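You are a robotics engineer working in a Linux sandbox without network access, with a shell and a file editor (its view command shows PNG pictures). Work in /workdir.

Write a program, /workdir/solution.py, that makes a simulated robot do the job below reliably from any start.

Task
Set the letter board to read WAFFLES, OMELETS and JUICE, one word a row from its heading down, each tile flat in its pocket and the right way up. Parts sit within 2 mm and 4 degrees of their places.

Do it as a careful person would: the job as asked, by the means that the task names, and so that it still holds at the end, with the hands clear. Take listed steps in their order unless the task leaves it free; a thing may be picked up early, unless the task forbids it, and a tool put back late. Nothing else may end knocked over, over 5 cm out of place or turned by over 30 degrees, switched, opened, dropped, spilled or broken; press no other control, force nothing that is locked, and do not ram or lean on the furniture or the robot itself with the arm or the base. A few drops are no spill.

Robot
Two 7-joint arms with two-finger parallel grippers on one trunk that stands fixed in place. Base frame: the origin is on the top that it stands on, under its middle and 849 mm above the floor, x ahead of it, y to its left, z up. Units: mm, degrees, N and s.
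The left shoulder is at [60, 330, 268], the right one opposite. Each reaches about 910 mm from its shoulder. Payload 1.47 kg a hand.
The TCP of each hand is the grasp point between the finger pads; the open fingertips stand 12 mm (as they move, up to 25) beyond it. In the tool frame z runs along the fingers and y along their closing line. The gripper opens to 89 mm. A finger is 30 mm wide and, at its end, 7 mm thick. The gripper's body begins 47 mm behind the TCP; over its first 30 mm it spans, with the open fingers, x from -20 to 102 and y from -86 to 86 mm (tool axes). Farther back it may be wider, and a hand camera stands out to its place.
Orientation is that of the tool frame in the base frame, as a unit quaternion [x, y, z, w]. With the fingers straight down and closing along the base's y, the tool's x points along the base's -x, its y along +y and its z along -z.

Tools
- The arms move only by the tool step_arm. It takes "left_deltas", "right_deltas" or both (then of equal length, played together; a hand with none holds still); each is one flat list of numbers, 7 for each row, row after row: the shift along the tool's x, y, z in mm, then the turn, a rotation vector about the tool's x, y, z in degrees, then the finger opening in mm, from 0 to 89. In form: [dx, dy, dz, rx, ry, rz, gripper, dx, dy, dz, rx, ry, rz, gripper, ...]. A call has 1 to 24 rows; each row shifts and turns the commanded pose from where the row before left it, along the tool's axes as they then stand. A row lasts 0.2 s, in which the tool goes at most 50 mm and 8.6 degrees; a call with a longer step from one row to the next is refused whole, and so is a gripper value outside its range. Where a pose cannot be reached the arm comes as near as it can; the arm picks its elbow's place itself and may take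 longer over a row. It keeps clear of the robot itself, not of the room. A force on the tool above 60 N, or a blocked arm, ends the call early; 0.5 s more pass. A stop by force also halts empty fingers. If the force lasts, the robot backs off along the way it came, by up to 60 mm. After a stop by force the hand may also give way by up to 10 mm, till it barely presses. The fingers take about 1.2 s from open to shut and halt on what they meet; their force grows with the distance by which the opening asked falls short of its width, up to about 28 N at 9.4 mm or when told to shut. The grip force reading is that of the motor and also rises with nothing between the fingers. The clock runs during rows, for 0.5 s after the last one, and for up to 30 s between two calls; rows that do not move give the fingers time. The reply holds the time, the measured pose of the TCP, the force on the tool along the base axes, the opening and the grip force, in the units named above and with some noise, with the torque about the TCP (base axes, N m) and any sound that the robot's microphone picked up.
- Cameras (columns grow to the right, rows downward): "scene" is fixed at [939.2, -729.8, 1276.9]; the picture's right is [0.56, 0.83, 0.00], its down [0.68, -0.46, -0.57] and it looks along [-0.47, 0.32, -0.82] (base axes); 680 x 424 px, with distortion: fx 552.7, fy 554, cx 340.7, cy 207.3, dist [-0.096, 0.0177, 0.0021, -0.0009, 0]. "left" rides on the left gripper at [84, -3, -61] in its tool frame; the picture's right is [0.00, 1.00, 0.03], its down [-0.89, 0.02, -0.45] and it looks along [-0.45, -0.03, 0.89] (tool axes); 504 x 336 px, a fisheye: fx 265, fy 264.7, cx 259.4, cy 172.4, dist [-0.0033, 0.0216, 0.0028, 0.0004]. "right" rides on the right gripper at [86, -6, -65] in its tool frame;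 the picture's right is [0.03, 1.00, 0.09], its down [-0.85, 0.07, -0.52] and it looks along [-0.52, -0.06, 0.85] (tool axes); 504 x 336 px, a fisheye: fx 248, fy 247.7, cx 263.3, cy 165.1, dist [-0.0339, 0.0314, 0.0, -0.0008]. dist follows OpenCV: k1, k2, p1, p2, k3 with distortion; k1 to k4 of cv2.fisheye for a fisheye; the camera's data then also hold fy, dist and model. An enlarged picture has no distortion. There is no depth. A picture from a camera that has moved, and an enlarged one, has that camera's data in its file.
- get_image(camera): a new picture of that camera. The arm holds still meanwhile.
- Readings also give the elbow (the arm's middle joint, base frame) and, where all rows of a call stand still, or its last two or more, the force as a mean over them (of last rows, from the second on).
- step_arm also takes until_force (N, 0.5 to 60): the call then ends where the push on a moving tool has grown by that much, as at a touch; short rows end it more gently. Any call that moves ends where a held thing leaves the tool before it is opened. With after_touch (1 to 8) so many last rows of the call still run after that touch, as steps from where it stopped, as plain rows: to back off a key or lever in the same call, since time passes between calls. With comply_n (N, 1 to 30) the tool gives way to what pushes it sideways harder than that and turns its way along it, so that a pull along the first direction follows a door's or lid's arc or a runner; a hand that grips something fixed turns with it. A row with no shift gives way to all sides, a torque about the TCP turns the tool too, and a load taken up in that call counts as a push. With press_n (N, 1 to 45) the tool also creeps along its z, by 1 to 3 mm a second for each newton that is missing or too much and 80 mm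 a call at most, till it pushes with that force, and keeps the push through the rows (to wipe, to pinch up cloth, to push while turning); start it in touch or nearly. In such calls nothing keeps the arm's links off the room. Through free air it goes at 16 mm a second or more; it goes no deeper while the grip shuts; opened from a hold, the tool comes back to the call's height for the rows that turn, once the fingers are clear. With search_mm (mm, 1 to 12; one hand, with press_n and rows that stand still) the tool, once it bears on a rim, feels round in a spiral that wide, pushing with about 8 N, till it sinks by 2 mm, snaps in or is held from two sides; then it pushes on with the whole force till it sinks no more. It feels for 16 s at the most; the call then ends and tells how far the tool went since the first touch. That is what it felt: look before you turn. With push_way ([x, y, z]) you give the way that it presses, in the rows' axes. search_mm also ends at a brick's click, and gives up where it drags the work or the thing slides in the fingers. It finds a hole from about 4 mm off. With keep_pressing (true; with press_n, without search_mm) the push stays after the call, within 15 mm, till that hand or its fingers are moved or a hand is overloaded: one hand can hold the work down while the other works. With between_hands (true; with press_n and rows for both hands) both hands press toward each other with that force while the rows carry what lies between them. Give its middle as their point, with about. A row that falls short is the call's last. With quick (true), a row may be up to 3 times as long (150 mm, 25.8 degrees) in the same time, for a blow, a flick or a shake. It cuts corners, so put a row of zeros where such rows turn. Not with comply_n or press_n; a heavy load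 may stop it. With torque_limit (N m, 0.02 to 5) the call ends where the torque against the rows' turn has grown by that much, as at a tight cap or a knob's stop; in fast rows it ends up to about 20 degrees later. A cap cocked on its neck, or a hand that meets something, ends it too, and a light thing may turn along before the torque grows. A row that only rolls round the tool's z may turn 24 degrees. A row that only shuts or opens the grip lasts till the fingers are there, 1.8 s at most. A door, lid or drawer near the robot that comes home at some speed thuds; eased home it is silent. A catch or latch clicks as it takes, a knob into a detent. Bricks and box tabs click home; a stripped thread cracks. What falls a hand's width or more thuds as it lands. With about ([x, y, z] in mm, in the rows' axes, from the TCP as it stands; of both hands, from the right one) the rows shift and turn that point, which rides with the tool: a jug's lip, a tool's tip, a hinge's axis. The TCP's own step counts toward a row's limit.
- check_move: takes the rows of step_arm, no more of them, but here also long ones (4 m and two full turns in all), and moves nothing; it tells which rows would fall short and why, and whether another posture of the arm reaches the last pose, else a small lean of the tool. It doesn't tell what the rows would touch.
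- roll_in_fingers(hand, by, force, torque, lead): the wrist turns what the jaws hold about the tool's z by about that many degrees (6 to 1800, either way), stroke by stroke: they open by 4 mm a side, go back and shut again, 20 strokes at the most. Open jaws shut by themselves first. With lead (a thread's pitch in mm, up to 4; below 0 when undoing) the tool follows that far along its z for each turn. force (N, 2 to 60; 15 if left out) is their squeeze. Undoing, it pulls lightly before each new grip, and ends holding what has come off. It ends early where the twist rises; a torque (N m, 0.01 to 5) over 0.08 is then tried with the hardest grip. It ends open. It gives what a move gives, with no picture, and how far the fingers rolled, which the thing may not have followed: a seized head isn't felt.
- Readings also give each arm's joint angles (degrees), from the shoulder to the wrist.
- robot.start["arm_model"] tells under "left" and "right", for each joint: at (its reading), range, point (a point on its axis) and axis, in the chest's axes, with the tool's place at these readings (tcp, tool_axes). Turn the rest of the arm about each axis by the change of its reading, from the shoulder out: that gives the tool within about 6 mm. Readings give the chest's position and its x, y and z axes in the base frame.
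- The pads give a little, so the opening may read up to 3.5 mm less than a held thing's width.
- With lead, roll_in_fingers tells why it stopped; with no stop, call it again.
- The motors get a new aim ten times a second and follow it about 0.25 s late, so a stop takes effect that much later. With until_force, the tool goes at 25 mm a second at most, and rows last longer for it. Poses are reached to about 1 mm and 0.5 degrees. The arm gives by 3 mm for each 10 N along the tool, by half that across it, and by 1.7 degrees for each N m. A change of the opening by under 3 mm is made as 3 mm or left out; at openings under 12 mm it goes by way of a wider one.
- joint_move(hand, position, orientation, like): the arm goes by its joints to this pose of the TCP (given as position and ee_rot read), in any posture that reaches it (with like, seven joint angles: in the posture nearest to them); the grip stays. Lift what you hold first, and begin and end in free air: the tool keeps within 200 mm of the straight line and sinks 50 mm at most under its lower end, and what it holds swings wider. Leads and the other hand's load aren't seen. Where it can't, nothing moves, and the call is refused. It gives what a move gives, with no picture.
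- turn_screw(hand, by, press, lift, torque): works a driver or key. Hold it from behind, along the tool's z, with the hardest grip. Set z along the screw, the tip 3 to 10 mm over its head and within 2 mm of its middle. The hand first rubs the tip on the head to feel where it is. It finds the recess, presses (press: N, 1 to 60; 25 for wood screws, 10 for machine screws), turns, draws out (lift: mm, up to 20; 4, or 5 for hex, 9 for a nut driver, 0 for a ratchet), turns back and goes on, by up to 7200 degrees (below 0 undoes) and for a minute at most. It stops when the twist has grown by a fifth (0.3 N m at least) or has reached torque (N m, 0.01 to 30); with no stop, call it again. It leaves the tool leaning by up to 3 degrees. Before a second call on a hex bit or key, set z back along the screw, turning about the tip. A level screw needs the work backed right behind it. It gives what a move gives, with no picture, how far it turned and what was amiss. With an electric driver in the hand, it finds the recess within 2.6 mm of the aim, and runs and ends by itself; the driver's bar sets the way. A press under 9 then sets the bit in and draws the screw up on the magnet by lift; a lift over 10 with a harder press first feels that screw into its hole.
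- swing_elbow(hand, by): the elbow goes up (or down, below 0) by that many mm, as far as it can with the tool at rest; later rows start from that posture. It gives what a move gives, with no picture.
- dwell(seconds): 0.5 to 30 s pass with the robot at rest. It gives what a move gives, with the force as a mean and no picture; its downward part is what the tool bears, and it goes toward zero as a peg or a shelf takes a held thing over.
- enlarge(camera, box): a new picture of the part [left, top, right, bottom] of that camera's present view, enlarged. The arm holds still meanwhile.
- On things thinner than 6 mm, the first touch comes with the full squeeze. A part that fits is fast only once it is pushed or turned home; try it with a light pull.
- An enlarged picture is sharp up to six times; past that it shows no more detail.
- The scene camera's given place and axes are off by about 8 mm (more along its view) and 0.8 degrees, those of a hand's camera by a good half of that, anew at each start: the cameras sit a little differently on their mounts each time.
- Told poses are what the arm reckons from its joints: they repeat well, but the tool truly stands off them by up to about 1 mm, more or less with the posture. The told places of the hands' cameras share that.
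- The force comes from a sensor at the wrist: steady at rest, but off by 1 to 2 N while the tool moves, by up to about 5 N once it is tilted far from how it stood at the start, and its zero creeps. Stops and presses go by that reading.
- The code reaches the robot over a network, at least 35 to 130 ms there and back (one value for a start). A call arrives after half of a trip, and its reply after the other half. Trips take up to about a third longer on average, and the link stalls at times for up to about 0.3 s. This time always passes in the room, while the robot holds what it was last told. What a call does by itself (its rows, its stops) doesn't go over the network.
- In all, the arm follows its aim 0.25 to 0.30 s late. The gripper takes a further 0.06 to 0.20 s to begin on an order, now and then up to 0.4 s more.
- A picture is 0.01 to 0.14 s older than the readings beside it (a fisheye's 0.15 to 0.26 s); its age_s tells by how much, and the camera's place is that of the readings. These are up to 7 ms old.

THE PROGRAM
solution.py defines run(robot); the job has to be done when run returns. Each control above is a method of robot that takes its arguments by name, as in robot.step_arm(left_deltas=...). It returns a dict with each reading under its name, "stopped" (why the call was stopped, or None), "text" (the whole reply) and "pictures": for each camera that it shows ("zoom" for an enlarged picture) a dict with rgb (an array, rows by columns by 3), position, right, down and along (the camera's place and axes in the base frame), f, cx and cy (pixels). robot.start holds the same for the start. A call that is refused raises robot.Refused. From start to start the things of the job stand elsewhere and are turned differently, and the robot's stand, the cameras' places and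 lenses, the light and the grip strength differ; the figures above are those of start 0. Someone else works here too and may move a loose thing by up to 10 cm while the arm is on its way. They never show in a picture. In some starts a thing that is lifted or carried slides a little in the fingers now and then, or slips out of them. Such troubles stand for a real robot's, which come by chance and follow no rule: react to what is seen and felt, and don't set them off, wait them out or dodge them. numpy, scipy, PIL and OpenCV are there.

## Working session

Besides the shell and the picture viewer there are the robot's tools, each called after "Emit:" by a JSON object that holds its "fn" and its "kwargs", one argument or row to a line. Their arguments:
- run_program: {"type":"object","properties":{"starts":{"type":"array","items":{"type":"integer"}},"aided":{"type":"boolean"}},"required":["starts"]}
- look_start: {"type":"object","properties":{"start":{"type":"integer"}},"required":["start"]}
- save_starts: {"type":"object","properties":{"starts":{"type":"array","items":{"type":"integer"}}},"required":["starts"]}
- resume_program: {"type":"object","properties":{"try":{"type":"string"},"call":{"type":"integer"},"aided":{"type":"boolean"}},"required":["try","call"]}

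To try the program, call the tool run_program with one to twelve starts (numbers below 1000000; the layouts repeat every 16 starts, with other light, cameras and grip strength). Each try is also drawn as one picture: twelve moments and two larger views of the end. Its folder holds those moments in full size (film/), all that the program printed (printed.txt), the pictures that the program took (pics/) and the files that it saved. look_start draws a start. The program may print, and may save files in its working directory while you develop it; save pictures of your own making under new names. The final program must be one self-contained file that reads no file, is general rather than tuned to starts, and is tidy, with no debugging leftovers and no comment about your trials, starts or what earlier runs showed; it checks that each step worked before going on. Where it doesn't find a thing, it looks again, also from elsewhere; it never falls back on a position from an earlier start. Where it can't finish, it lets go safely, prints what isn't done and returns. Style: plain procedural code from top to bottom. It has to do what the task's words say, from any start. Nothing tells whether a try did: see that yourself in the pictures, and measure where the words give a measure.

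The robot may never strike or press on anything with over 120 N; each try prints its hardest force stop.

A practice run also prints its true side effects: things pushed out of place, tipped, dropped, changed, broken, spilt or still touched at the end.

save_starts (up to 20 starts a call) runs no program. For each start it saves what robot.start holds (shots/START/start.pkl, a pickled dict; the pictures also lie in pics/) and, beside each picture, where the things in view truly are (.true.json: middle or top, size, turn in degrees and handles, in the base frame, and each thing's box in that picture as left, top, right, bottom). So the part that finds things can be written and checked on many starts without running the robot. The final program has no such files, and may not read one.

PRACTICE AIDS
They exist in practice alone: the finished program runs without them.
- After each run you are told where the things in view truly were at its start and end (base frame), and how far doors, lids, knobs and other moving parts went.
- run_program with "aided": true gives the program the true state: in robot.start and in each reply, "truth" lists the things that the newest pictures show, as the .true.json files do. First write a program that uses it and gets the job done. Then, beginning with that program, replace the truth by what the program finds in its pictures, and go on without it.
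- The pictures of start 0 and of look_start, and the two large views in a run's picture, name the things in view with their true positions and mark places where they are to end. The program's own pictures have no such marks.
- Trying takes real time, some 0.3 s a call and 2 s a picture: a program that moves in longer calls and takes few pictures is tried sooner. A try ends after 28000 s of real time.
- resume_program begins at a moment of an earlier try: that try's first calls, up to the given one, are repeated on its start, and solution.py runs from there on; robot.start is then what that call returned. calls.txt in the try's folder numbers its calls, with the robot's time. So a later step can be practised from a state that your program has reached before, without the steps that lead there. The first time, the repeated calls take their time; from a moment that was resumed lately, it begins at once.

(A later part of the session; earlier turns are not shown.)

View /workdir/dev/m0.png

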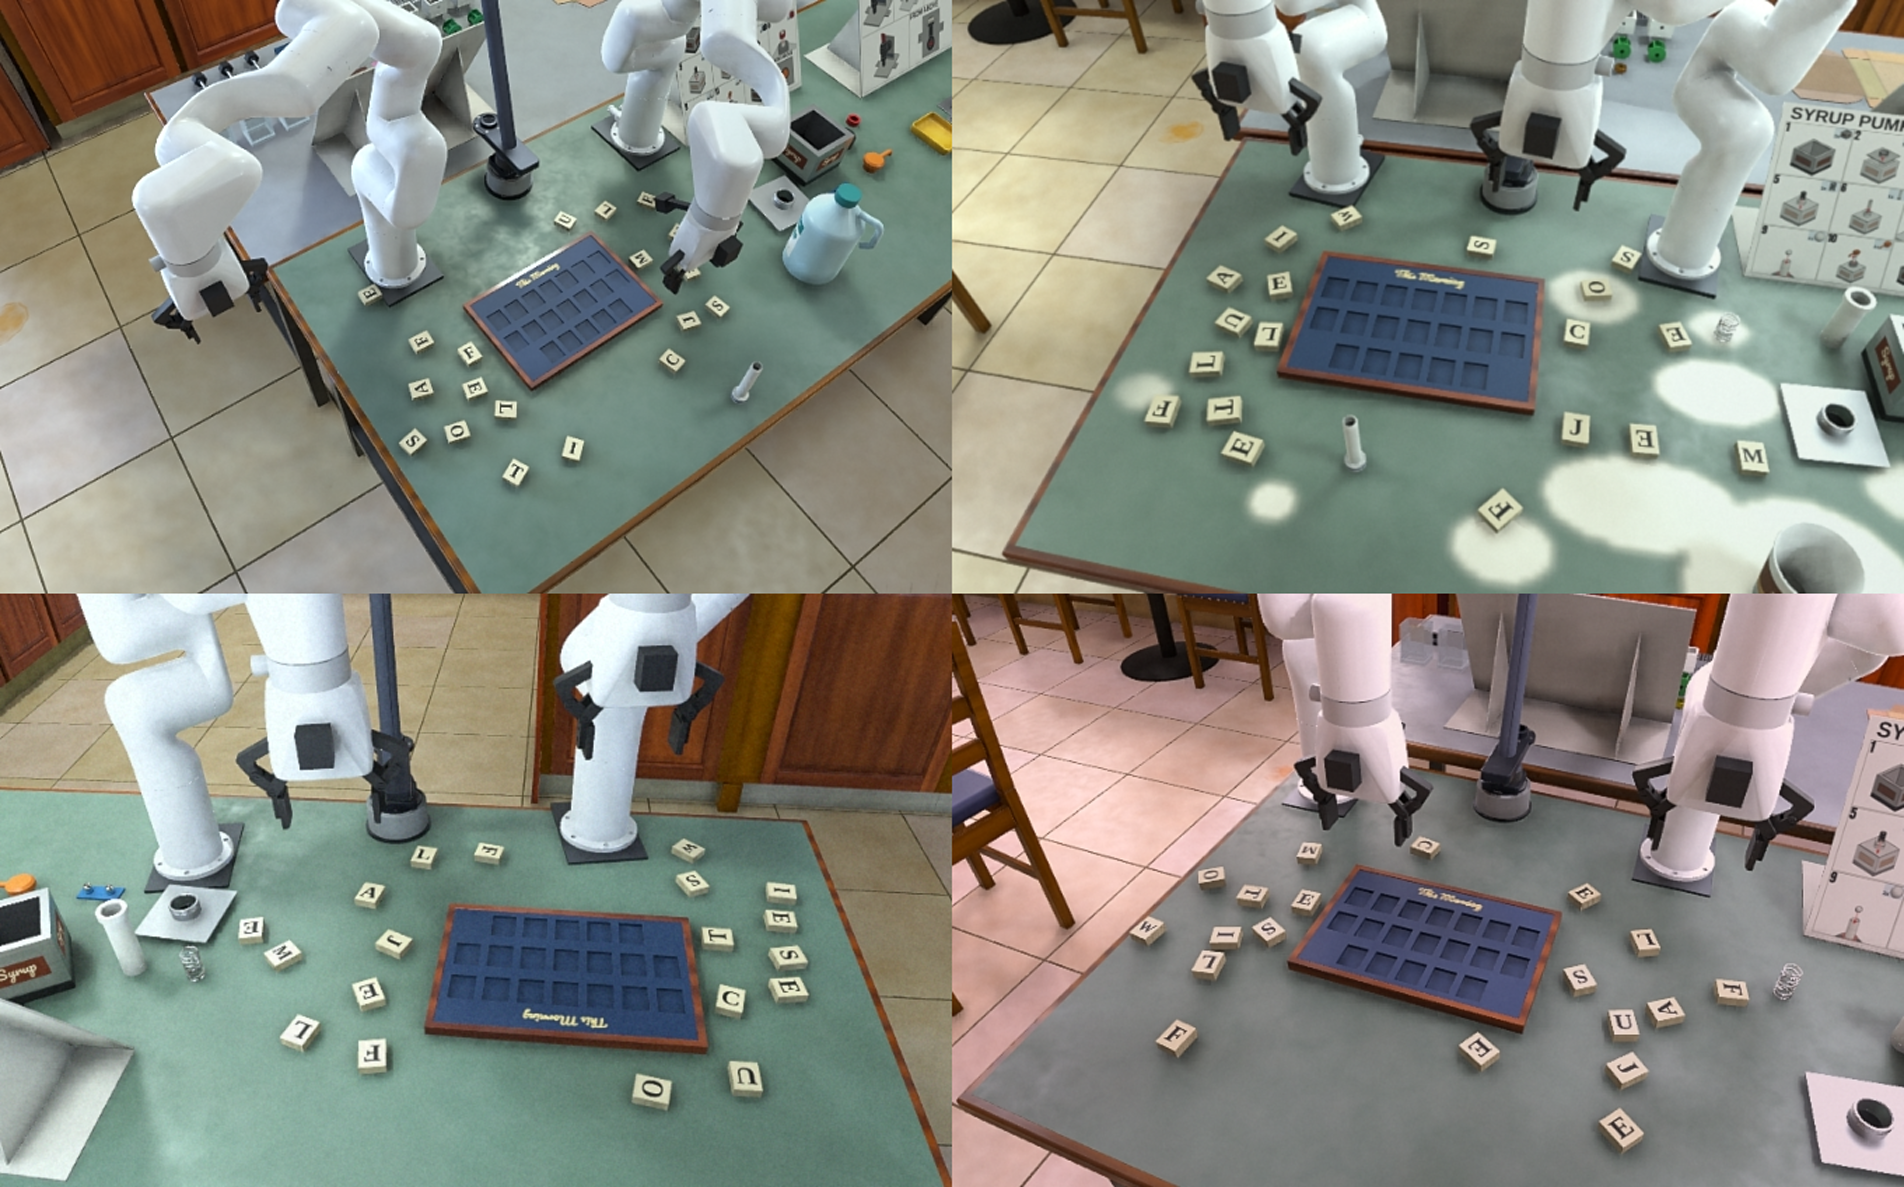

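View /workdir/dev/m1.png

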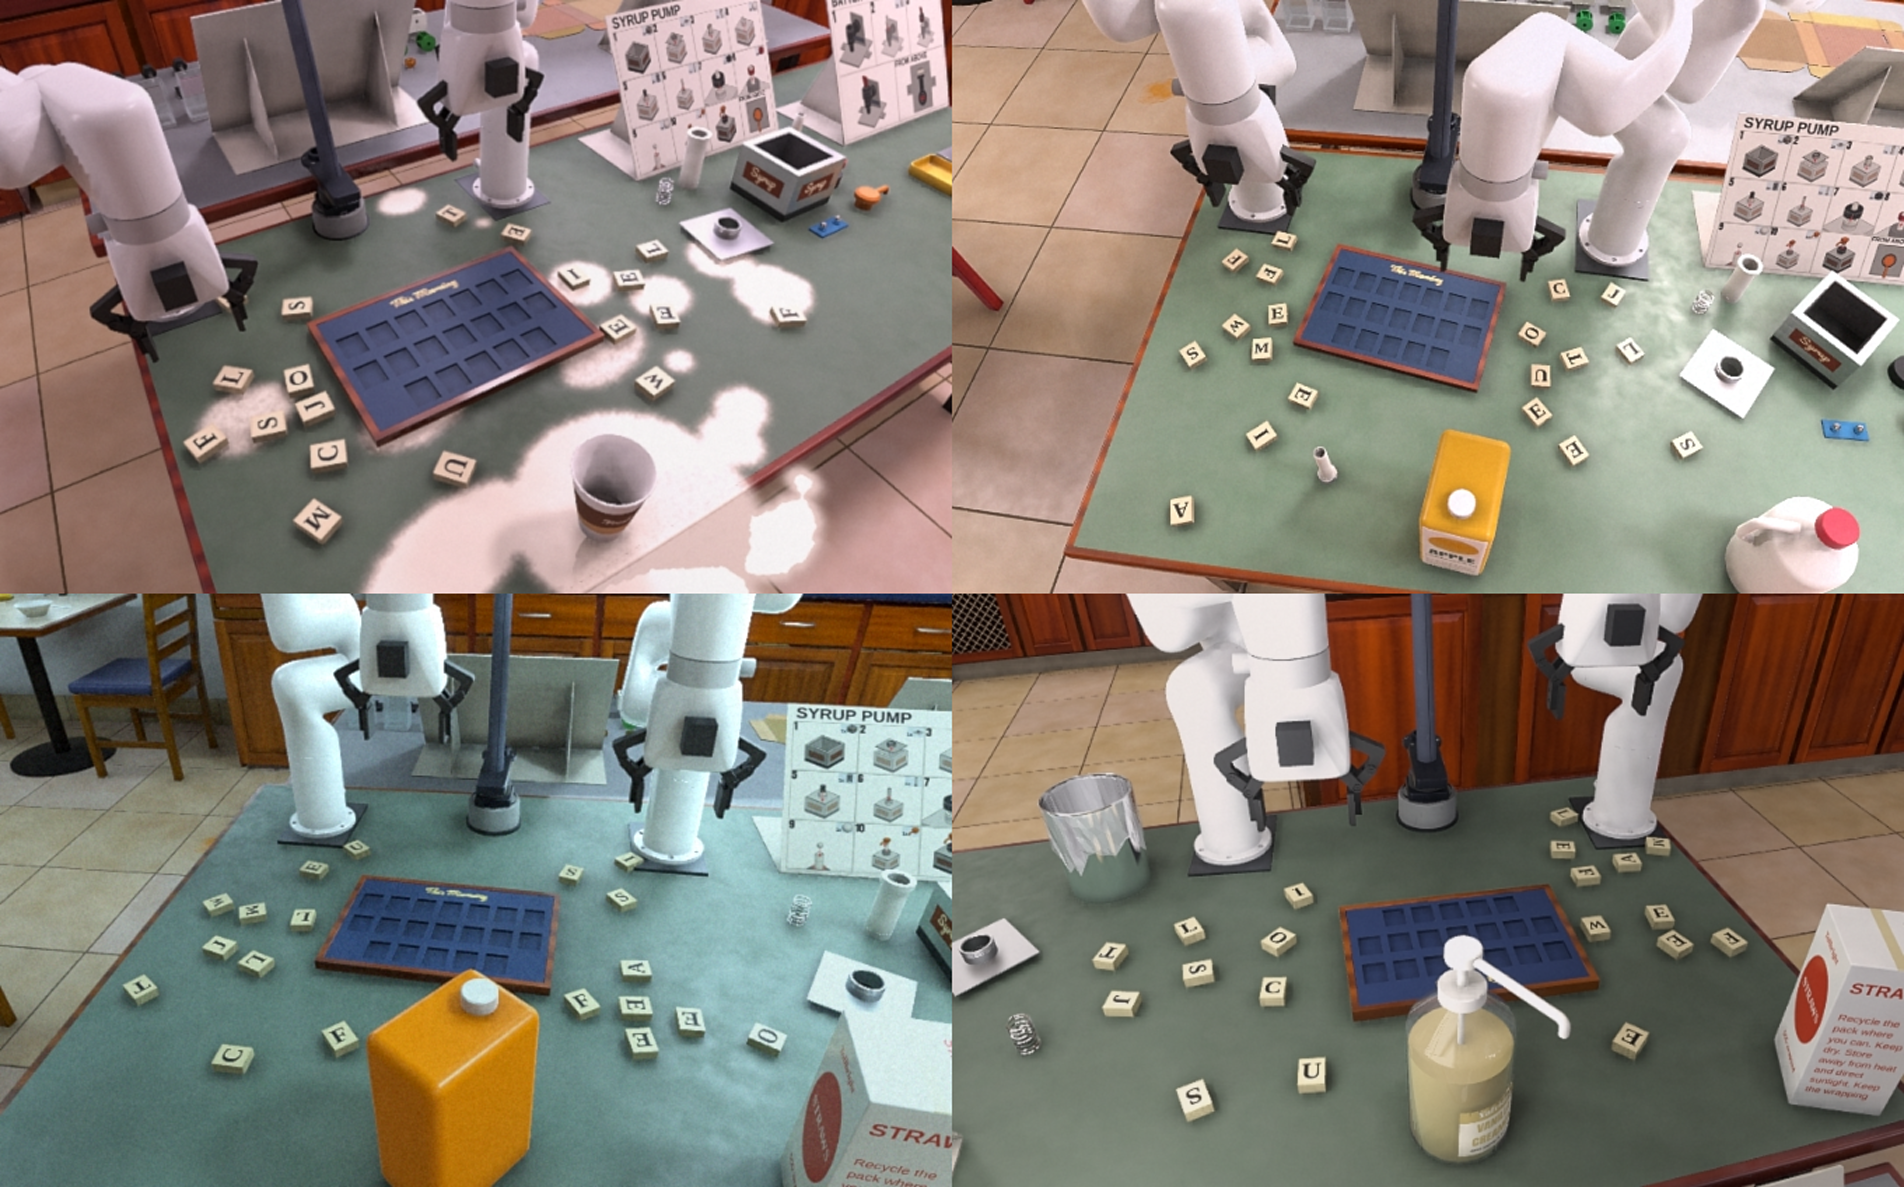

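View /workdir/dev/m2.png

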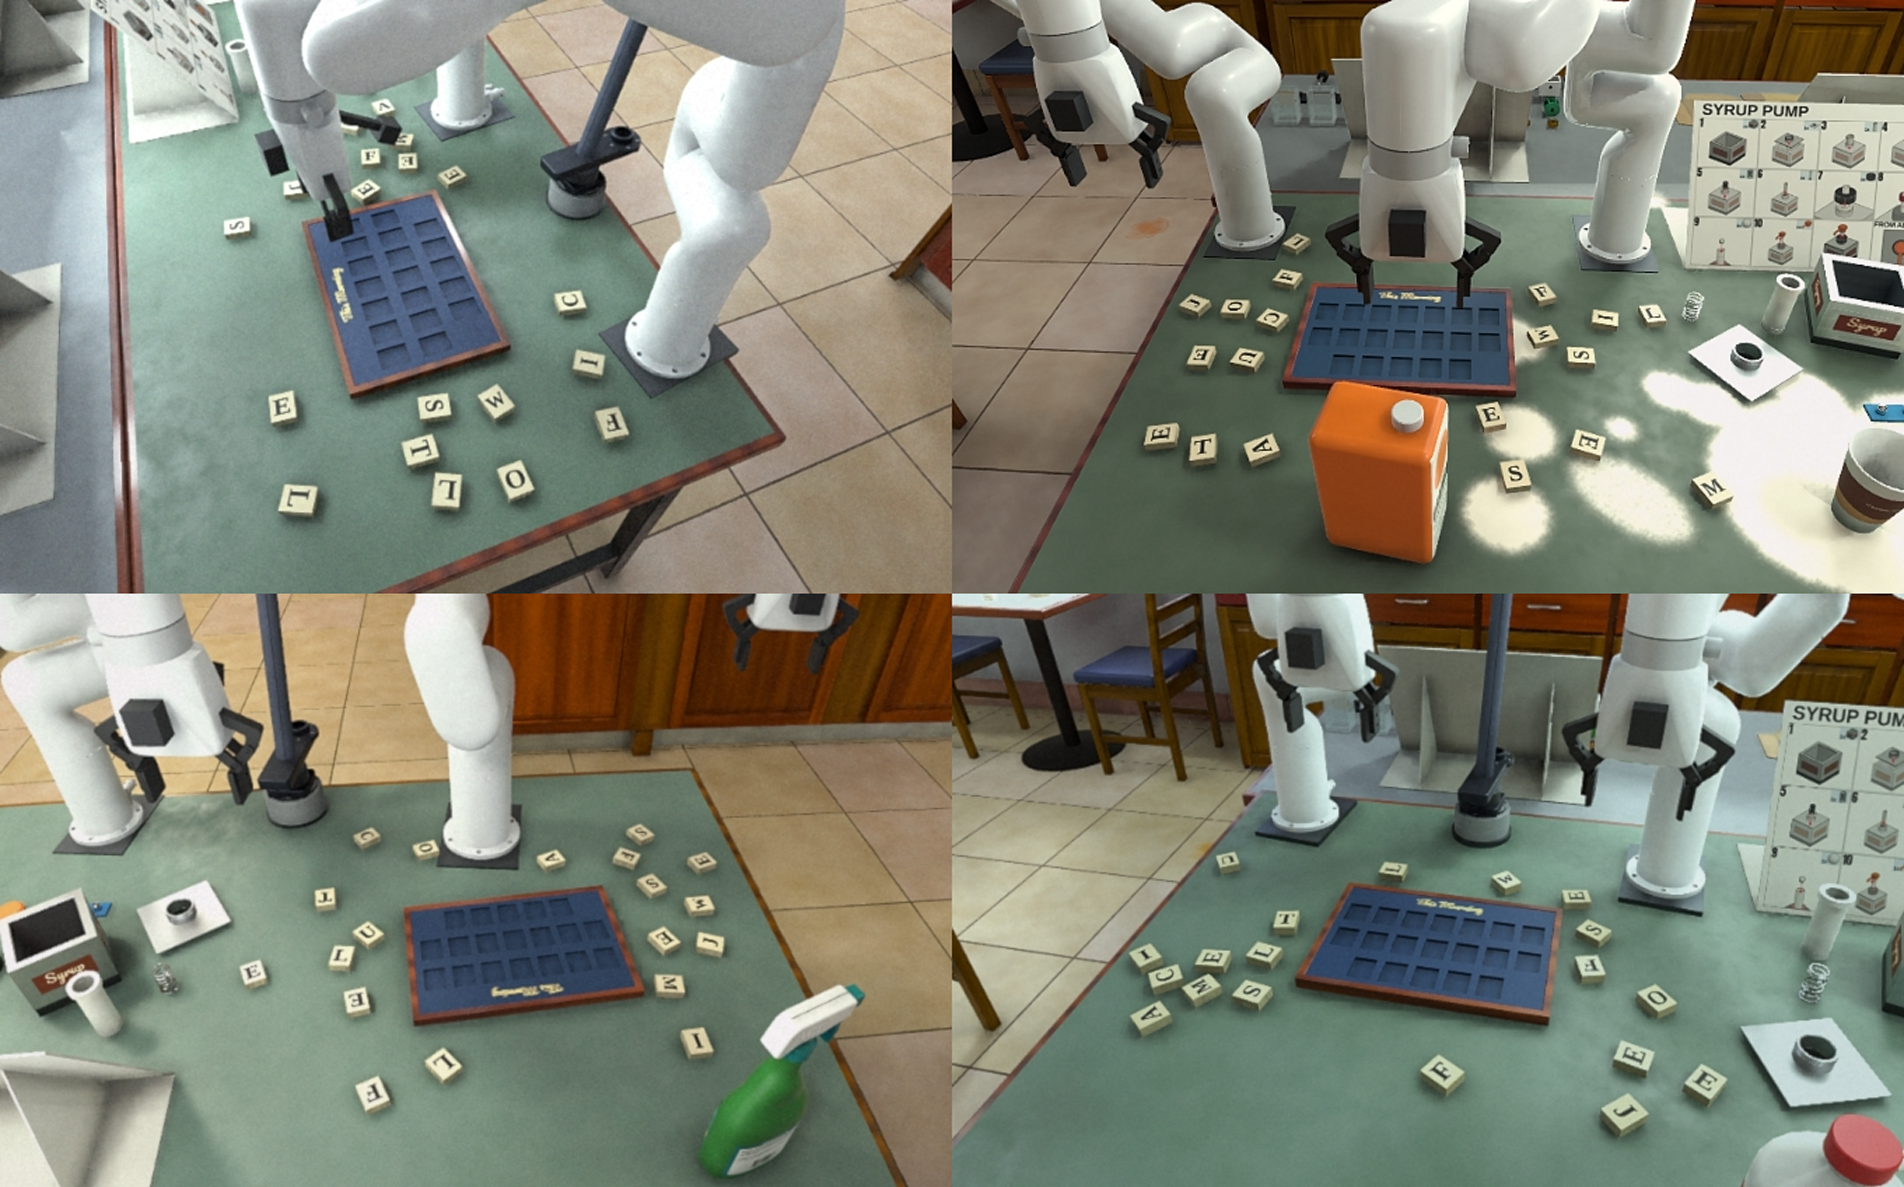

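View /workdir/dev/m3.png

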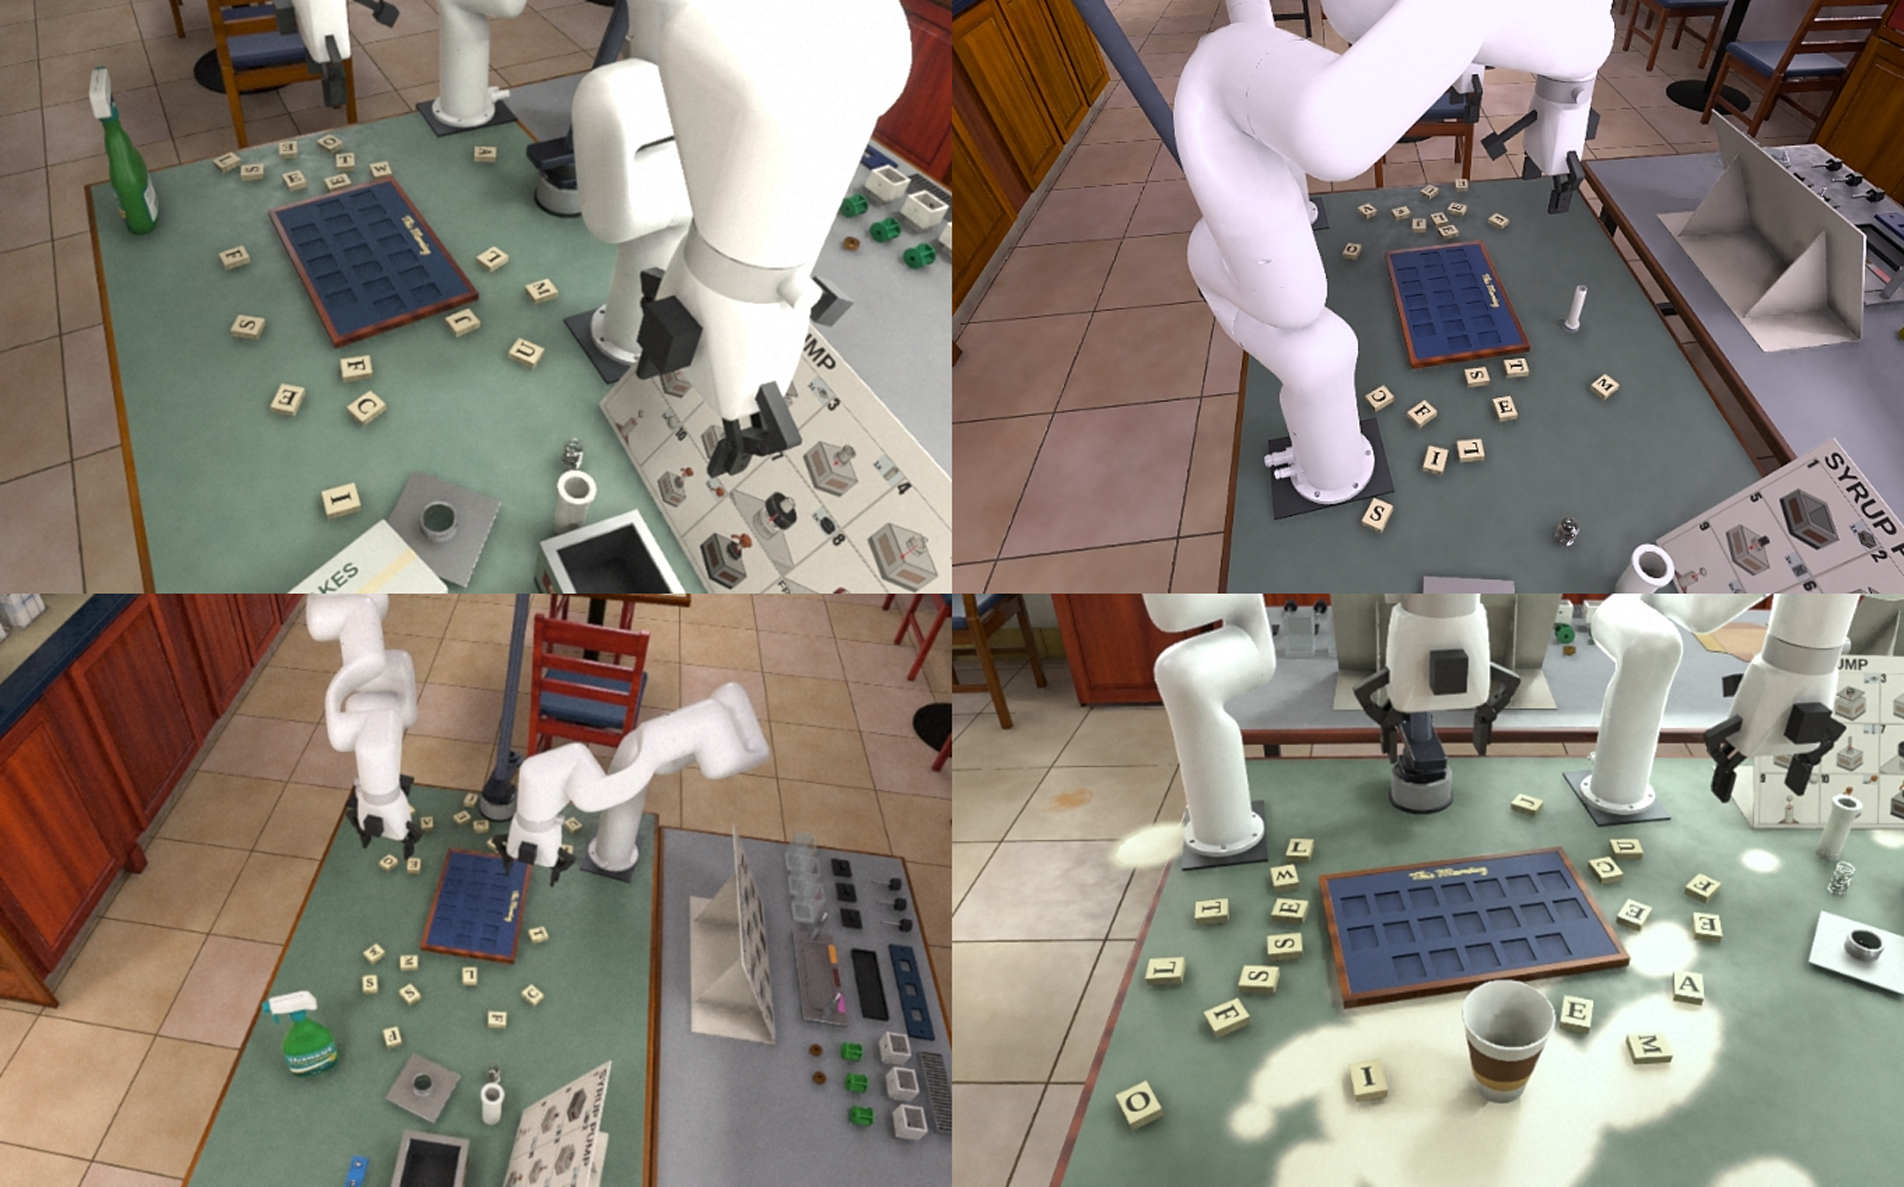

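Emit:
{"fn": "save_starts", "kwargs": {
  "starts": [16,17,18,19,20,26,29,30,32,1000,5003]
}}

```text
shots/16: start.pkl, pics/000_scene.true.json, pics/000_right.true.json, pics/000_left.true.json
shots/17: start.pkl, pics/000_scene.true.json, pics/000_right.true.json, pics/000_left.true.json
shots/18: start.pkl, pics/000_scene.true.json, pics/000_right.true.json, pics/000_left.true.json
shots/19: start.pkl, pics/000_scene.true.json, pics/000_right.true.json, pics/000_left.true.json
shots/20: start.pkl, pics/000_scene.true.json, pics/000_right.true.json, pics/000_left.true.json
shots/26: start.pkl, pics/000_scene.true.json, pics/000_right.true.json, pics/000_left.true.json
shots/29: start.pkl, pics/000_scene.true.json, pics/000_right.true.json, pics/000_left.true.json
shots/30: start.pkl, pics/000_scene.true.json, pics/000_right.true.json, pics/000_left.true.json
shots/32: start.pkl, pics/000_scene.true.json, pics/000_right.true.json, pics/000_left.true.json
shots/1000: start.pkl, pics/000_scene.true.json, pics/000_right.true.json, pics/000_left.true.json
shots/5003: start.pkl, pics/000_scene.true.json, pics/000_right.true.json, pics/000_left.true.json
```

Emit:
{"fn": "look_start", "kwargs": {
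  "start": 3
}}

```text
time: 0.0
left_position: [461.1, 326.6, 309.9]
left_ee_rot: [0.0, 1.0, 0.0, 0.0]
left_ft_force: [0.0, 0.0, 0.0]
left_ft_torque: [0.0, 0.0, 0.0]
left_gripper_width: 88.7
left_grip_force: 0.0
left_joint angles: [88.0, -48.9, -60.0, 116.0, -40.8, 92.9, -143.2]
left_elbow: [98.0, 535.0, 480.0]
right_position: [458.5, -60.1, 239.1]
right_ee_rot: [-0.001, 1.0, -0.001, -0.001]
right_ft_force: [0.0, 0.0, 0.0]
right_ft_torque: [0.0, 0.0, 0.0]
right_gripper_width: 88.7
right_grip_force: 0.1
right_joint angles: [27.9, 1.9, 6.3, 112.9, -0.3, 65.3, -145.8]
right_elbow: [111.9, -296.0, 559.1]
chest position: [0.0, 0.0, 267.9]
chest axes: [[1.0, 0.0, 0.0], [0.0, 1.0, 0.0], [0.0, 0.0, 1.0]]
pictures: runs/003_start3/pics/000_scene.png, runs/003_start3/pics/000_right.png, runs/003_start3/pics/000_left.png
```

View /workdir/runs/003_start3/pics/000_scene.png

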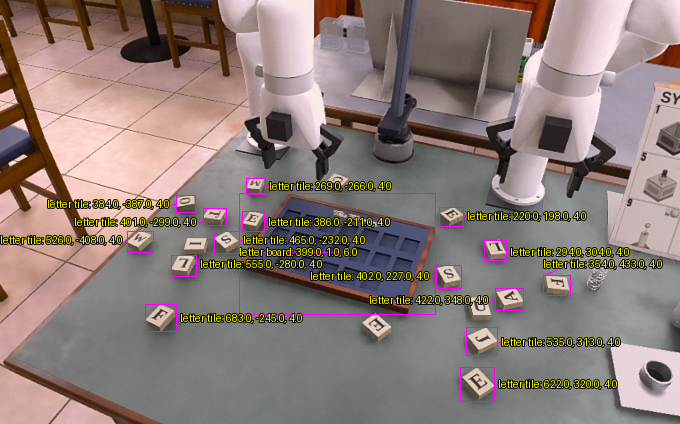

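```bash
cd /workdir; cat > dev/c.py <<'E'
import cv2,numpy as np,pickle
ims=[cv2.imread(f'shots/{i}/pics/000_{c}.png') for i,c in [(1,'left'),(4,'left'),(7,'left'),(9,'left'),(10,'left'),(15,'left'),(6,'right'),(12,'left'),(14,'right')]]
cv2.imwrite('dev/m.png',np.vstack([np.hstack(ims[k:k+3]) for k in (0,3,6)]))
from scipy.spatial.transform import Rotation as R
for i in list(range(21)):
    s=pickle.load(open(f'shots/{i}/start.pkl','rb'))
    out=[]
    for h in ('left','right'):
        p=s['pictures'][h]; Rt=R.from_quat(s[h+'_ee_rot']).as_matrix()
        out+= [np.round(Rt.T@(p['position']-s[h+'_position'])),np.round(Rt.T@p['along'],2),p['f'],p['model']]
    print(i,*out)
E
python3 dev/c.py
```

```text
0 [ 85.  -2. -62.] [-0.45 -0.03  0.89] 265.0 fisheye [ 87.  -7. -65.] [-0.52 -0.06  0.85] 248.0 fisheye
1 [ 85.  -6. -62.] [-0.49  0.04  0.87] 263.2 fisheye [ 89.   4. -64.] [-0.49 -0.02  0.87] 264.6 fisheye
2 [ 88.   6. -64.] [-0.47 -0.04  0.88] 269.3 fisheye [ 93.  -6. -66.] [-0.48 -0.07  0.88] 247.7 fisheye
3 [ 91.   1. -66.] [-0.5   0.03  0.87] 272.4 fisheye [ 89.  -6. -61.] [-0.46  0.03  0.89] 254.3 fisheye
4 [ 87.   5. -62.] [-0.45  0.03  0.89] 255.6 fisheye [ 92.  -4. -60.] [-0.49  0.06  0.87] 265.2 fisheye
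5 [ 92.  -1. -62.] [-0.49 -0.02  0.87] 251.1 fisheye [ 91.   1. -65.] [-0.57 -0.04  0.82] 267.6 fisheye
6 [ 92.  -4. -60.] [-0.55 -0.03  0.83] 281.0 fisheye [ 92.   0. -62.] [-0.58  0.02  0.82] 246.7 fisheye
7 [ 89.  -2. -61.] [-0.54 -0.03  0.84] 270.8 fisheye [ 95.  -5. -64.] [-0.54  0.05  0.84] 257.8 fisheye
8 [ 94.  -4. -64.] [-0.5  -0.05  0.86] 251.3 fisheye [ 85.  -5. -61.] [-0.59  0.06  0.81] 258.7 fisheye
9 [ 86.   3. -63.] [-0.46  0.03  0.89] 271.4 fisheye [ 88.  -1. -63.] [-0.57  0.05  0.82] 240.0 fisheye
10 [ 91.   3. -66.] [-0.51 -0.04  0.86] 268.4 fisheye [ 91.   3. -64.] [-0.53  0.04  0.85] 247.4 fisheye
11 [ 92.   4. -64.] [-0.56  0.07  0.83] 238.0 fisheye [ 88.   0. -62.] [-0.53  0.02  0.85] 261.9 fisheye
12 [ 85.  -0. -62.] [-0.48 -0.03  0.87] 244.9 fisheye [ 95.   5. -64.] [-0.51  0.06  0.86] 257.0 fisheye
13 [ 90.  -0. -66.] [-0.5   0.07  0.86] 248.1 fisheye [ 96.   2. -66.] [-0.57 -0.02  0.82] 240.1 fisheye
14 [ 90.   4. -65.] [-0.52 -0.01  0.85] 263.4 fisheye [ 93.  -1. -66.] [-0.5  -0.05  0.87] 242.6 fisheye
15 [ 92.  -3. -61.] [-0.46  0.04  0.88] 278.4 fisheye [ 89.   2. -62.] [-0.46 -0.06  0.89] 273.8 fisheye
16 [ 91.   5. -61.] [-0.53  0.05  0.85] 233.5 fisheye [ 90.  -4. -60.] [-0.46  0.03  0.89] 258.5 fisheye
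17 [ 91.   5. -63.] [-0.55  0.04  0.84] 273.0 fisheye [ 85.   2. -62.] [-0.47  0.04  0.88] 254.3 fisheye
18 [ 84.   3. -62.] [-0.5   0.02  0.87] 274.2 fisheye [ 83.  -3. -60.] [-0.56 -0.06  0.83] 262.7 fisheye
19 [ 92.   1. -65.] [-0.47  0.03  0.88] 265.5 fisheye [ 90.  -7. -66.] [-0.52 -0.01  0.86] 256.6 fisheye
20 [ 93.   6. -64.] [-0.51 -0.07  0.86] 239.5 fisheye [ 91.   3. -66.] [-0.48 -0.05  0.87] 276.9 fisheye
```

View /workdir/dev/m.png

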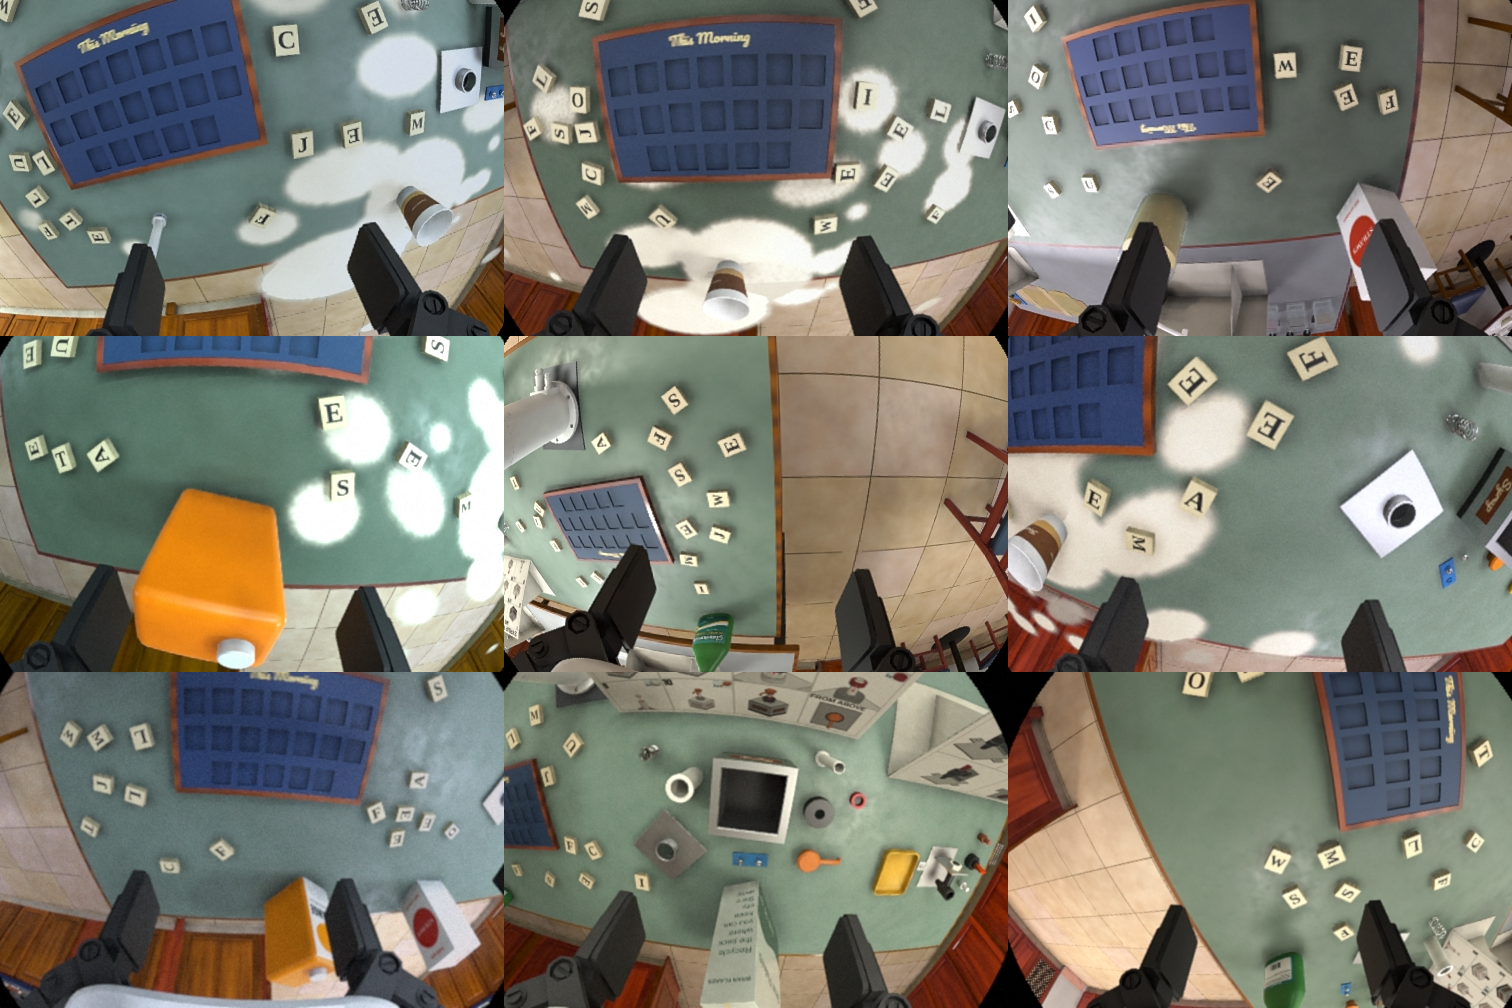

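```bash
cd /workdir; cat > dev/base.py <<'E'
import numpy as np, cv2, pickle, time
from scipy.spatial.transform import Rotation as Rot
S={}
def upd(r):
    for k,v in r.items():
        if k!='pictures': S[k]=v
    return r
def pose(h): return np.array(S[h+'_position'],float), Rot.from_quat(S[h+'_ee_rot']).as_matrix()
def down(yaw,pitch=0):
    return (Rot.from_euler('z',yaw,degrees=True)*Rot.from_quat([0,1,0,0])*Rot.from_euler('y',pitch,degrees=True)).as_matrix()
def rows(p0,R0,p1,R1,g,step=45,turn=8):
    rv=Rot.from_matrix(R0.T@R1).as_rotvec(degrees=True)
    n=int(max(1,np.ceil(np.linalg.norm(p1-p0)/step),np.ceil(np.linalg.norm(rv)/turn)))
    out=[];R=R0
    for i in range(n):
        out.append(list(R.T@(p1-p0)/n)+list(rv/n)+[g]); R=R@Rot.from_rotvec(rv/n,degrees=True).as_matrix()
    return out
def move(robot,h,p,R,g,step=45,**kw):
    p0,R0=pose(h); rs=rows(p0,R0,np.array(p,float),R,g,step)
    for k in range(0,len(rs),24):
        r=upd(robot.step_arm(**{h+'_deltas':[float(x) for row in rs[k:k+24] for x in row]},**kw))
        if r['stopped']: print('stopped',r['stopped']); break
    return r
LOG=[]
def keep(tag,r):
    LOG.append((tag,dict(S),r)); pickle.dump(LOG,open('log.pkl','wb'))
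    return r
E
cat dev/base.py > solution.py; cat >> solution.py <<'E'
def run(robot):
    upd(robot.start)
    print(robot.start.get('truth')[:2], len(robot.start.get('truth')))
    t=time.time()
    r=move(robot,'right',[400,-400,300],down(0),89); print(r['text'],list(r['pictures']),time.time()-t)
    r=move(robot,'left',[400,0,200],down(0,30),89); print(r['text'],list(r['pictures']),time.time()-t)
    r=keep('a',robot.get_image(camera='left')); print(r.keys(),r['text'],time.time()-t)
    r=keep('z1',robot.enlarge(camera='left',box=[80,50,430,290])); print(r['text'],{k:(v.shape if k=='rgb' else v) for k,v in r['pictures']['zoom'].items()},time.time()-t)
    r=keep('z2',robot.enlarge(camera='left',box=[200,110,300,210])); print(r['text'],{k:(v.shape if k=='rgb' else v) for k,v in r['pictures']['zoom'].items()},time.time()-t)
    r=keep('z3',robot.enlarge(camera='left',box=[0,0,504,336])); print(r['text'],{k:(v.shape if k=='rgb' else v) for k,v in r['pictures']['zoom'].items()},time.time()-t)
    r=keep('z4',robot.enlarge(camera='scene',box=[230,170,450,320])); print(r['text'],{k:(v.shape if k=='rgb' else v) for k,v in r['pictures']['zoom'].items()},time.time()-t)
    r=keep('z5',robot.enlarge(camera='scene',box=[230,0,480,200]))
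    r=robot.check_move(left_deltas=[300,300,0,0,0,0,89,0,0,0,0,0,170,89,-900,0,0,0,0,0,89]); print(r,time.time()-t)
    r=move(robot,'left',[622,320,100],down(0),60); 
    r=keep('b',robot.get_image(camera='left'))
    r=keep('z6',robot.enlarge(camera='left',box=[200,110,320,230]))
    r=upd(robot.joint_move(hand='left',position=[400,300,200],orientation=list(Rot.from_matrix(down(90)).as_quat()))); print(r['text'],time.time()-t)
    r=keep('s',robot.get_image(camera='scene'))
    r=keep('z7',robot.enlarge(camera='scene',box=[350,0,680,220]))
E
```

```text
(no output)
```

Emit:
{"fn": "run_program", "kwargs": {
  "starts": [3],
  "aided": true
}}

```text
start 3: the program ran to its end; ended at 12 s after 15 calls; force stops 0; side effects: none; picture: runs/004_start3/film.png
truly, at the start (base frame, mm): letter board middle [399.0, 1.0, 6.0], turned 90.0 degrees; letter tile middle [526.0, -408.0, 4.0], turned 83.0 degrees; letter tile middle [422.0, 348.0, 4.0], turned -146.0 degrees; letter tile middle [683.0, -245.0, 4.0], turned 83.0 degrees; letter tile middle [354.0, 433.0, 4.0], turned 11.0 degrees; letter tile middle [294.0, 304.0, 4.0], turned -64.0 degrees; letter tile middle [386.0, -211.0, 4.0], turned 93.0 degrees; letter tile middle [402.0, 227.0, 4.0], turned -54.0 degrees; letter tile middle [384.0, -387.0, 4.0], turned -144.0 degrees; letter tile middle [269.0, -266.0, 4.0], turned -78.0 degrees; letter tile middle [622.0, 320.0, 4.0], turned 142.0 degrees; letter tile middle [555.0, -280.0, 4.0], turned -79.0 degrees; letter tile middle [220.0, 198.0, 4.0], turned 53.0 degrees; letter tile middle [401.0, -299.0, 4.0], turned 8.0 degrees; letter tile middle [465.0, -232.0, 4.0], turned -27.0 degrees; letter tile middle [535.0, 313.0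, 4.0], turned 46.0 degrees
truly, at the end (base frame, mm): letter board middle [399.0, 1.0, 6.0], turned 90.0 degrees; letter tile middle [526.0, -408.0, 4.0], turned 83.0 degrees; letter tile middle [422.0, 348.0, 4.0], turned -146.0 degrees; letter tile middle [683.0, -245.0, 4.0], turned 83.0 degrees; letter tile middle [354.0, 433.0, 4.0], turned 11.0 degrees; letter tile middle [294.0, 304.0, 4.0], turned -64.0 degrees; letter tile middle [386.0, -211.0, 4.0], turned 93.0 degrees; letter tile middle [402.0, 227.0, 4.0], turned -54.0 degrees; letter tile middle [384.0, -387.0, 4.0], turned -144.0 degrees; letter tile middle [269.0, -266.0, 4.0], turned -78.0 degrees; letter tile middle [622.0, 320.0, 4.0], turned 142.0 degrees; letter tile middle [555.0, -280.0, 4.0], turned -79.0 degrees; letter tile middle [220.0, 198.0, 4.0], turned 53.0 degrees; letter tile middle [401.0, -299.0, 4.0], turned 8.0 degrees; letter tile middle [465.0, -232.0, 4.0], turned -27.0 degrees; letter tile middle [535.0, 313.0, 4.0], turned 46.0 degrees
0, -245.0, 4.0], 'size': [33.0, 41.0, 16.0], 'yaw': 83.0, 'tilt': 0, 'foot_top_z': [-4.0, 12.0]}, {'name': 'letter tile', 'centre': [354.0, 433.0, 4.0], 'size': [33.0, 41.0, 16.0], 'yaw': 11.0, 'tilt': 0, 'foot_top_z': [-4.0, 12.0]}, {'name': 'letter tile', 'centre': [294.0, 304.0, 4.0], 'size': [33.0, 41.0, 16.0], 'yaw': -64.0, 'tilt': 0, 'foot_top_z': [-4.0, 12.0]}, {'name': 'letter tile', 'centre': [386.0, -211.0, 4.0], 'size': [33.0, 41.0, 16.0], 'yaw': 93.0, 'tilt': 0, 'foot_top_z': [-4.0, 12.0]}, {'name': 'letter tile', 'centre': [402.0, 227.0, 4.0], 'size': [33.0, 41.0, 16.0], 'yaw': -54.0, 'tilt': 0, 'foot_top_z': [-4.0, 12.0]}, {'name': 'letter tile', 'centre': [384.0, -387.0, 4.0], 'size': [33.0, 41.0, 16.0], 'yaw': -144.0, 'tilt':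 0, 'foot_top_z': [-4.0, 12.0]}, {'name': 'letter tile', 'centre': [269.0, -266.0, 4.0], 'size': [33.0, 41.0, 16.0], 'yaw': -78.0, 'tilt': 0, 'foot_top_z': [-4.0, 12.0]}, {'name': 'letter tile', 'centre': [622.0, 320.0, 4.0], 'size': [33.0, 41.0, 16.0], 'yaw': 142.0, 'tilt': 0, 'foot_top_z': [-4.0, 12.0]}, {'name': 'letter tile', 'centre': [555.0, -280.0, 4.0], 'size': [33.0, 41.0, 16.0], 'yaw': -79.0, 'tilt': 0, 'foot_top_z': [-4.0, 12.0]}, {'name': 'letter tile', 'centre': [220.0, 198.0, 4.0], 'size': [33.0, 41.0, 16.0], 'yaw': 53.0, 'tilt': 0, 'foot_top_z': [-4.0, 12.0]}, {'name': 'letter tile', 'centre': [401.0, -299.0, 4.0], 'size': [33.0, 41.0, 16.0], 'yaw': 8.0, 'tilt': 0, 'foot_top_z': [-4.0, 12.0]}, {'name': 'letter tile', 'centre': [465.0, -232.0, 4.0], 'size': [33.0, 41.0, 16.0], 'yaw': -27.0, 'tilt': 0, 'foot_top_z': [-4.0, 12.0]}, {'name': 'letter tile', 'centre': [535.0, 313.0, 4.0], 'size': [33.0, 41.0, 16.0], 'yaw': 46.0, 'tilt': 0, 'foot_top_z': [-4.0, 12.0]}], 'pictures': {}} 8.636409997940063
time: 12.1
left_position: [399.9, 299.5, 199.6]
left_ee_rot: [0.708, -0.707, -0.002, 0.0]
left_ft_force: [-0.2, -0.3, -0.2]
left_ft_torque: [0.03, -0.02, 0.0]
left_gripper_width: 60.0
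left_grip_force: 0.3
left_joint angles: [45.1, -29.0, -36.4, 143.7, -19.2, 61.9, -68.4]
left_elbow: [8.1, 426.0, 545.0]
right_position: [399.5, -400.1, 299.9]
right_ee_rot: [0.0, 1.0, 0.0, -0.001]
right_ft_force: [0.1, 0.3, -0.1]
right_ft_torque: [-0.05, 0.01, -0.01]
right_gripper_width: 88.7
right_grip_force: 0.0
right_joint angles: [29.8, -31.7, -32.5, 129.2, -16.7, 78.9, -175.4]
right_elbow: [-27.0, -412.4, 540.9]
chest position: [0.0, 0.0, 267.9]
chest axes: [[1.0, 0.0, 0.0], [0.0, 1.0, 0.0], [0.0, 0.0, 1.0]] 13.877519369125366
```

```bash
cd /workdir; ls -R runs/004_start3; cat runs/004_start3/calls.txt | cut -c1-200; grep -v -E "^(left|right|chest)" runs/004_start3/printed.txt | cut -c1-900
```

```text
runs/004_start3:
calls.txt
film
film.png
log.pkl
pics
printed.txt
solution.py

runs/004_start3/film:
00_0s.png
01_0s.png
02_5s.png
03_5s.png
04_5s.png
05_12s.png
06_12s.png
07_12s.png
08_12s.png
09_12s.png
10_12s.png
11_12s.png

runs/004_start3/pics:
000_left.json
000_left.png
000_right.json
000_right.png
000_scene.json
000_scene.png
004_left.json
004_left.png
005_zoom.json
005_zoom.png
006_zoom.json
006_zoom.png
007_zoom.json
007_zoom.png
008_zoom.json
008_zoom.png
009_zoom.json
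009_zoom.png
012_left.json
012_left.png
013_zoom.json
013_zoom.png
016_scene.json
016_scene.png
017_zoom.json
017_zoom.png
1 2.4 s step_arm
2 5.4 s step_arm
3 5.5 s get_image
4 5.6 s enlarge
5 5.7 s enlarge
6 5.8 s enlarge
7 5.9 s enlarge
8 6.0 s enlarge
9 6.2 s check_move
10 9.4 s step_arm
11 9.5 s get_image
12 9.6 s enlarge
13 12.1 s joint_move
14 12.2 s get_image
15 12.3 s enlarge
[{'name': 'letter board', 'centre': [399.0, 1.0, 6.0], 'size': [346.0, 236.0, 20.0], 'yaw': 90.0, 'tilt': 0, 'foot_top_z': [-4.0, 16.0]}, {'name': 'letter tile', 'centre': [526.0, -408.0, 4.0], 'size': [33.0, 41.0, 16.0], 'yaw': 83.0, 'tilt': 0, 'foot_top_z': [-4.0, 12.0]}] 16
time: 2.4
time: 5.4
dict_keys(['stopped', 'text', 'taken', 'truth', 'pictures']) taken 4.854090690612793
1.12 times; it has an f, cx and cy of its own {'position': array([355. ,   1.4, 303.3]), 'right': array([-0.0687,  0.9971,  0.0325]), 'down': array([ 0.9976,  0.0687, -0.0011]), 'along': array([-0.0033,  0.0324, -0.9995]), 'f': 305.8, 'cx': 245.7, 'cy': 251.8, 'age_s': 0.242, 'rgb': (504, 504, 3)} 5.531729698181152
4.88 times; it has an f, cx and cy of its own {'position': array([355. ,   1.4, 303.2]), 'right': array([-0.0687,  0.9971,  0.0325]), 'down': array([ 0.9976,  0.0687, -0.0011]), 'along': array([-0.0034,  0.0324, -0.9995]), 'f': 1330.5, 'cx': 261.8, 'cy': 303.1, 'age_s': 0.252, 'rgb': (504, 504, 3)} 6.153483152389526
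0.56 times; it has an f, cx and cy of its own {'position': array([355. ,   1.4, 303.2]), 'right': array([-0.0687,  0.9971,  0.0326]), 'down': array([ 0.9976,  0.0687, -0.0012]), 'along': array([-0.0035,  0.0325, -0.9995]), 'f': 153.6, 'cx': 251.6, 'cy': 254.6, 'age_s': 0.228, 'rgb': (504, 504, 3)} 6.880515813827515
2.79 times; it has an f, cx and cy of its own {'position': array([1089.5,  255.3,  726.1]), 'right': array([-0.3272,  0.945 ,  0.    ]), 'down': array([ 0.6268,  0.217 , -0.7484]), 'along': array([-0.7072, -0.2448, -0.6633]), 'f': 1403.3, 'cx': 375.1, 'cy': 154.0, 'age_s': 0.016, 'rgb': (423, 680, 3)} 7.433495283126831
{'stopped': None, 'text': 'left hand would fall short: row 2, 3 (row 2: joint 2, 7 at its end (1 is at the shoulder); short by 1.0 mm and 14.0 degrees; no clear posture reaches the last pose from here)', 'left hand would fall short': 'row 2, 3 (row 2: joint 2, 7 at its end (1 is at the shoulder); short by 1.0 mm and 14.0 degrees; no clear posture reaches the last pose from here)', 'truth': [{'name': 'letter board', 'centre': [399.0, 1.0, 6.0], 'size': [346.0, 236.0, 20.0], 'yaw': 90.0, 'tilt': 0, 'foot_top_z': [-4.0, 16.0]}, {'name': 'letter tile', 'centre': [526.0, -408.0, 4.0], 'size': [33.0, 41.0, 16.0], 'yaw': 83.0, 'tilt': 0, 'foot_top_z': [-4.0, 12.0]}, {'name': 'letter tile', 'centre': [422.0, 348.0, 4.0], 'size': [33.0, 41.0, 16.0], 'yaw': -146.0, 'tilt': 0, 'foot_top_z': [-4.0, 12.0]}, {'name': 'letter tile', 'centre': [683.0, -245.0, 4.0], 'size': [33.0, 41.0, 16.0], 'yaw': 83.
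time: 12.1
```

```bash
cd /workdir; cat > dev/mont.py <<'E'
import cv2,numpy as np,sys
def mont(ims,cols,out='dev/m.png',scale=1):
    ims=[cv2.imread(i) if isinstance(i,str) else i for i in ims]
    ims=[cv2.cvtColor(i,cv2.COLOR_GRAY2BGR) if i.ndim==2 else i for i in ims]
    H=max(i.shape[0] for i in ims);W=max(i.shape[1] for i in ims)
    rows=(len(ims)+cols-1)//cols
    M=np.zeros((rows*H,cols*W,3),np.uint8)
    for k,i in enumerate(ims): M[k//cols*H:k//cols*H+i.shape[0],k%cols*W:k%cols*W+i.shape[1]]=i
    if scale!=1: M=cv2.resize(M,None,fx=scale,fy=scale,interpolation=cv2.INTER_AREA if scale<1 else cv2.INTER_CUBIC)
    cv2.imwrite(out,M)
if __name__=='__main__': mont(sys.argv[3:],int(sys.argv[1]),scale=float(sys.argv[2]))
E
cd runs/004_start3/pics; cd /workdir; P=runs/004_start3/pics; python3 dev/mont.py 3 1 $P/004_left.png $P/005_zoom.png $P/006_zoom.png $P/007_zoom.png $P/012_left.png $P/013_zoom.png; cp dev/m.png dev/m1.png;  python3 dev/mont.py 2 1 $P/008_zoom.png $P/009_zoom.png $P/016_scene.png $P/017_zoom.png
```

```text
(no output)
```

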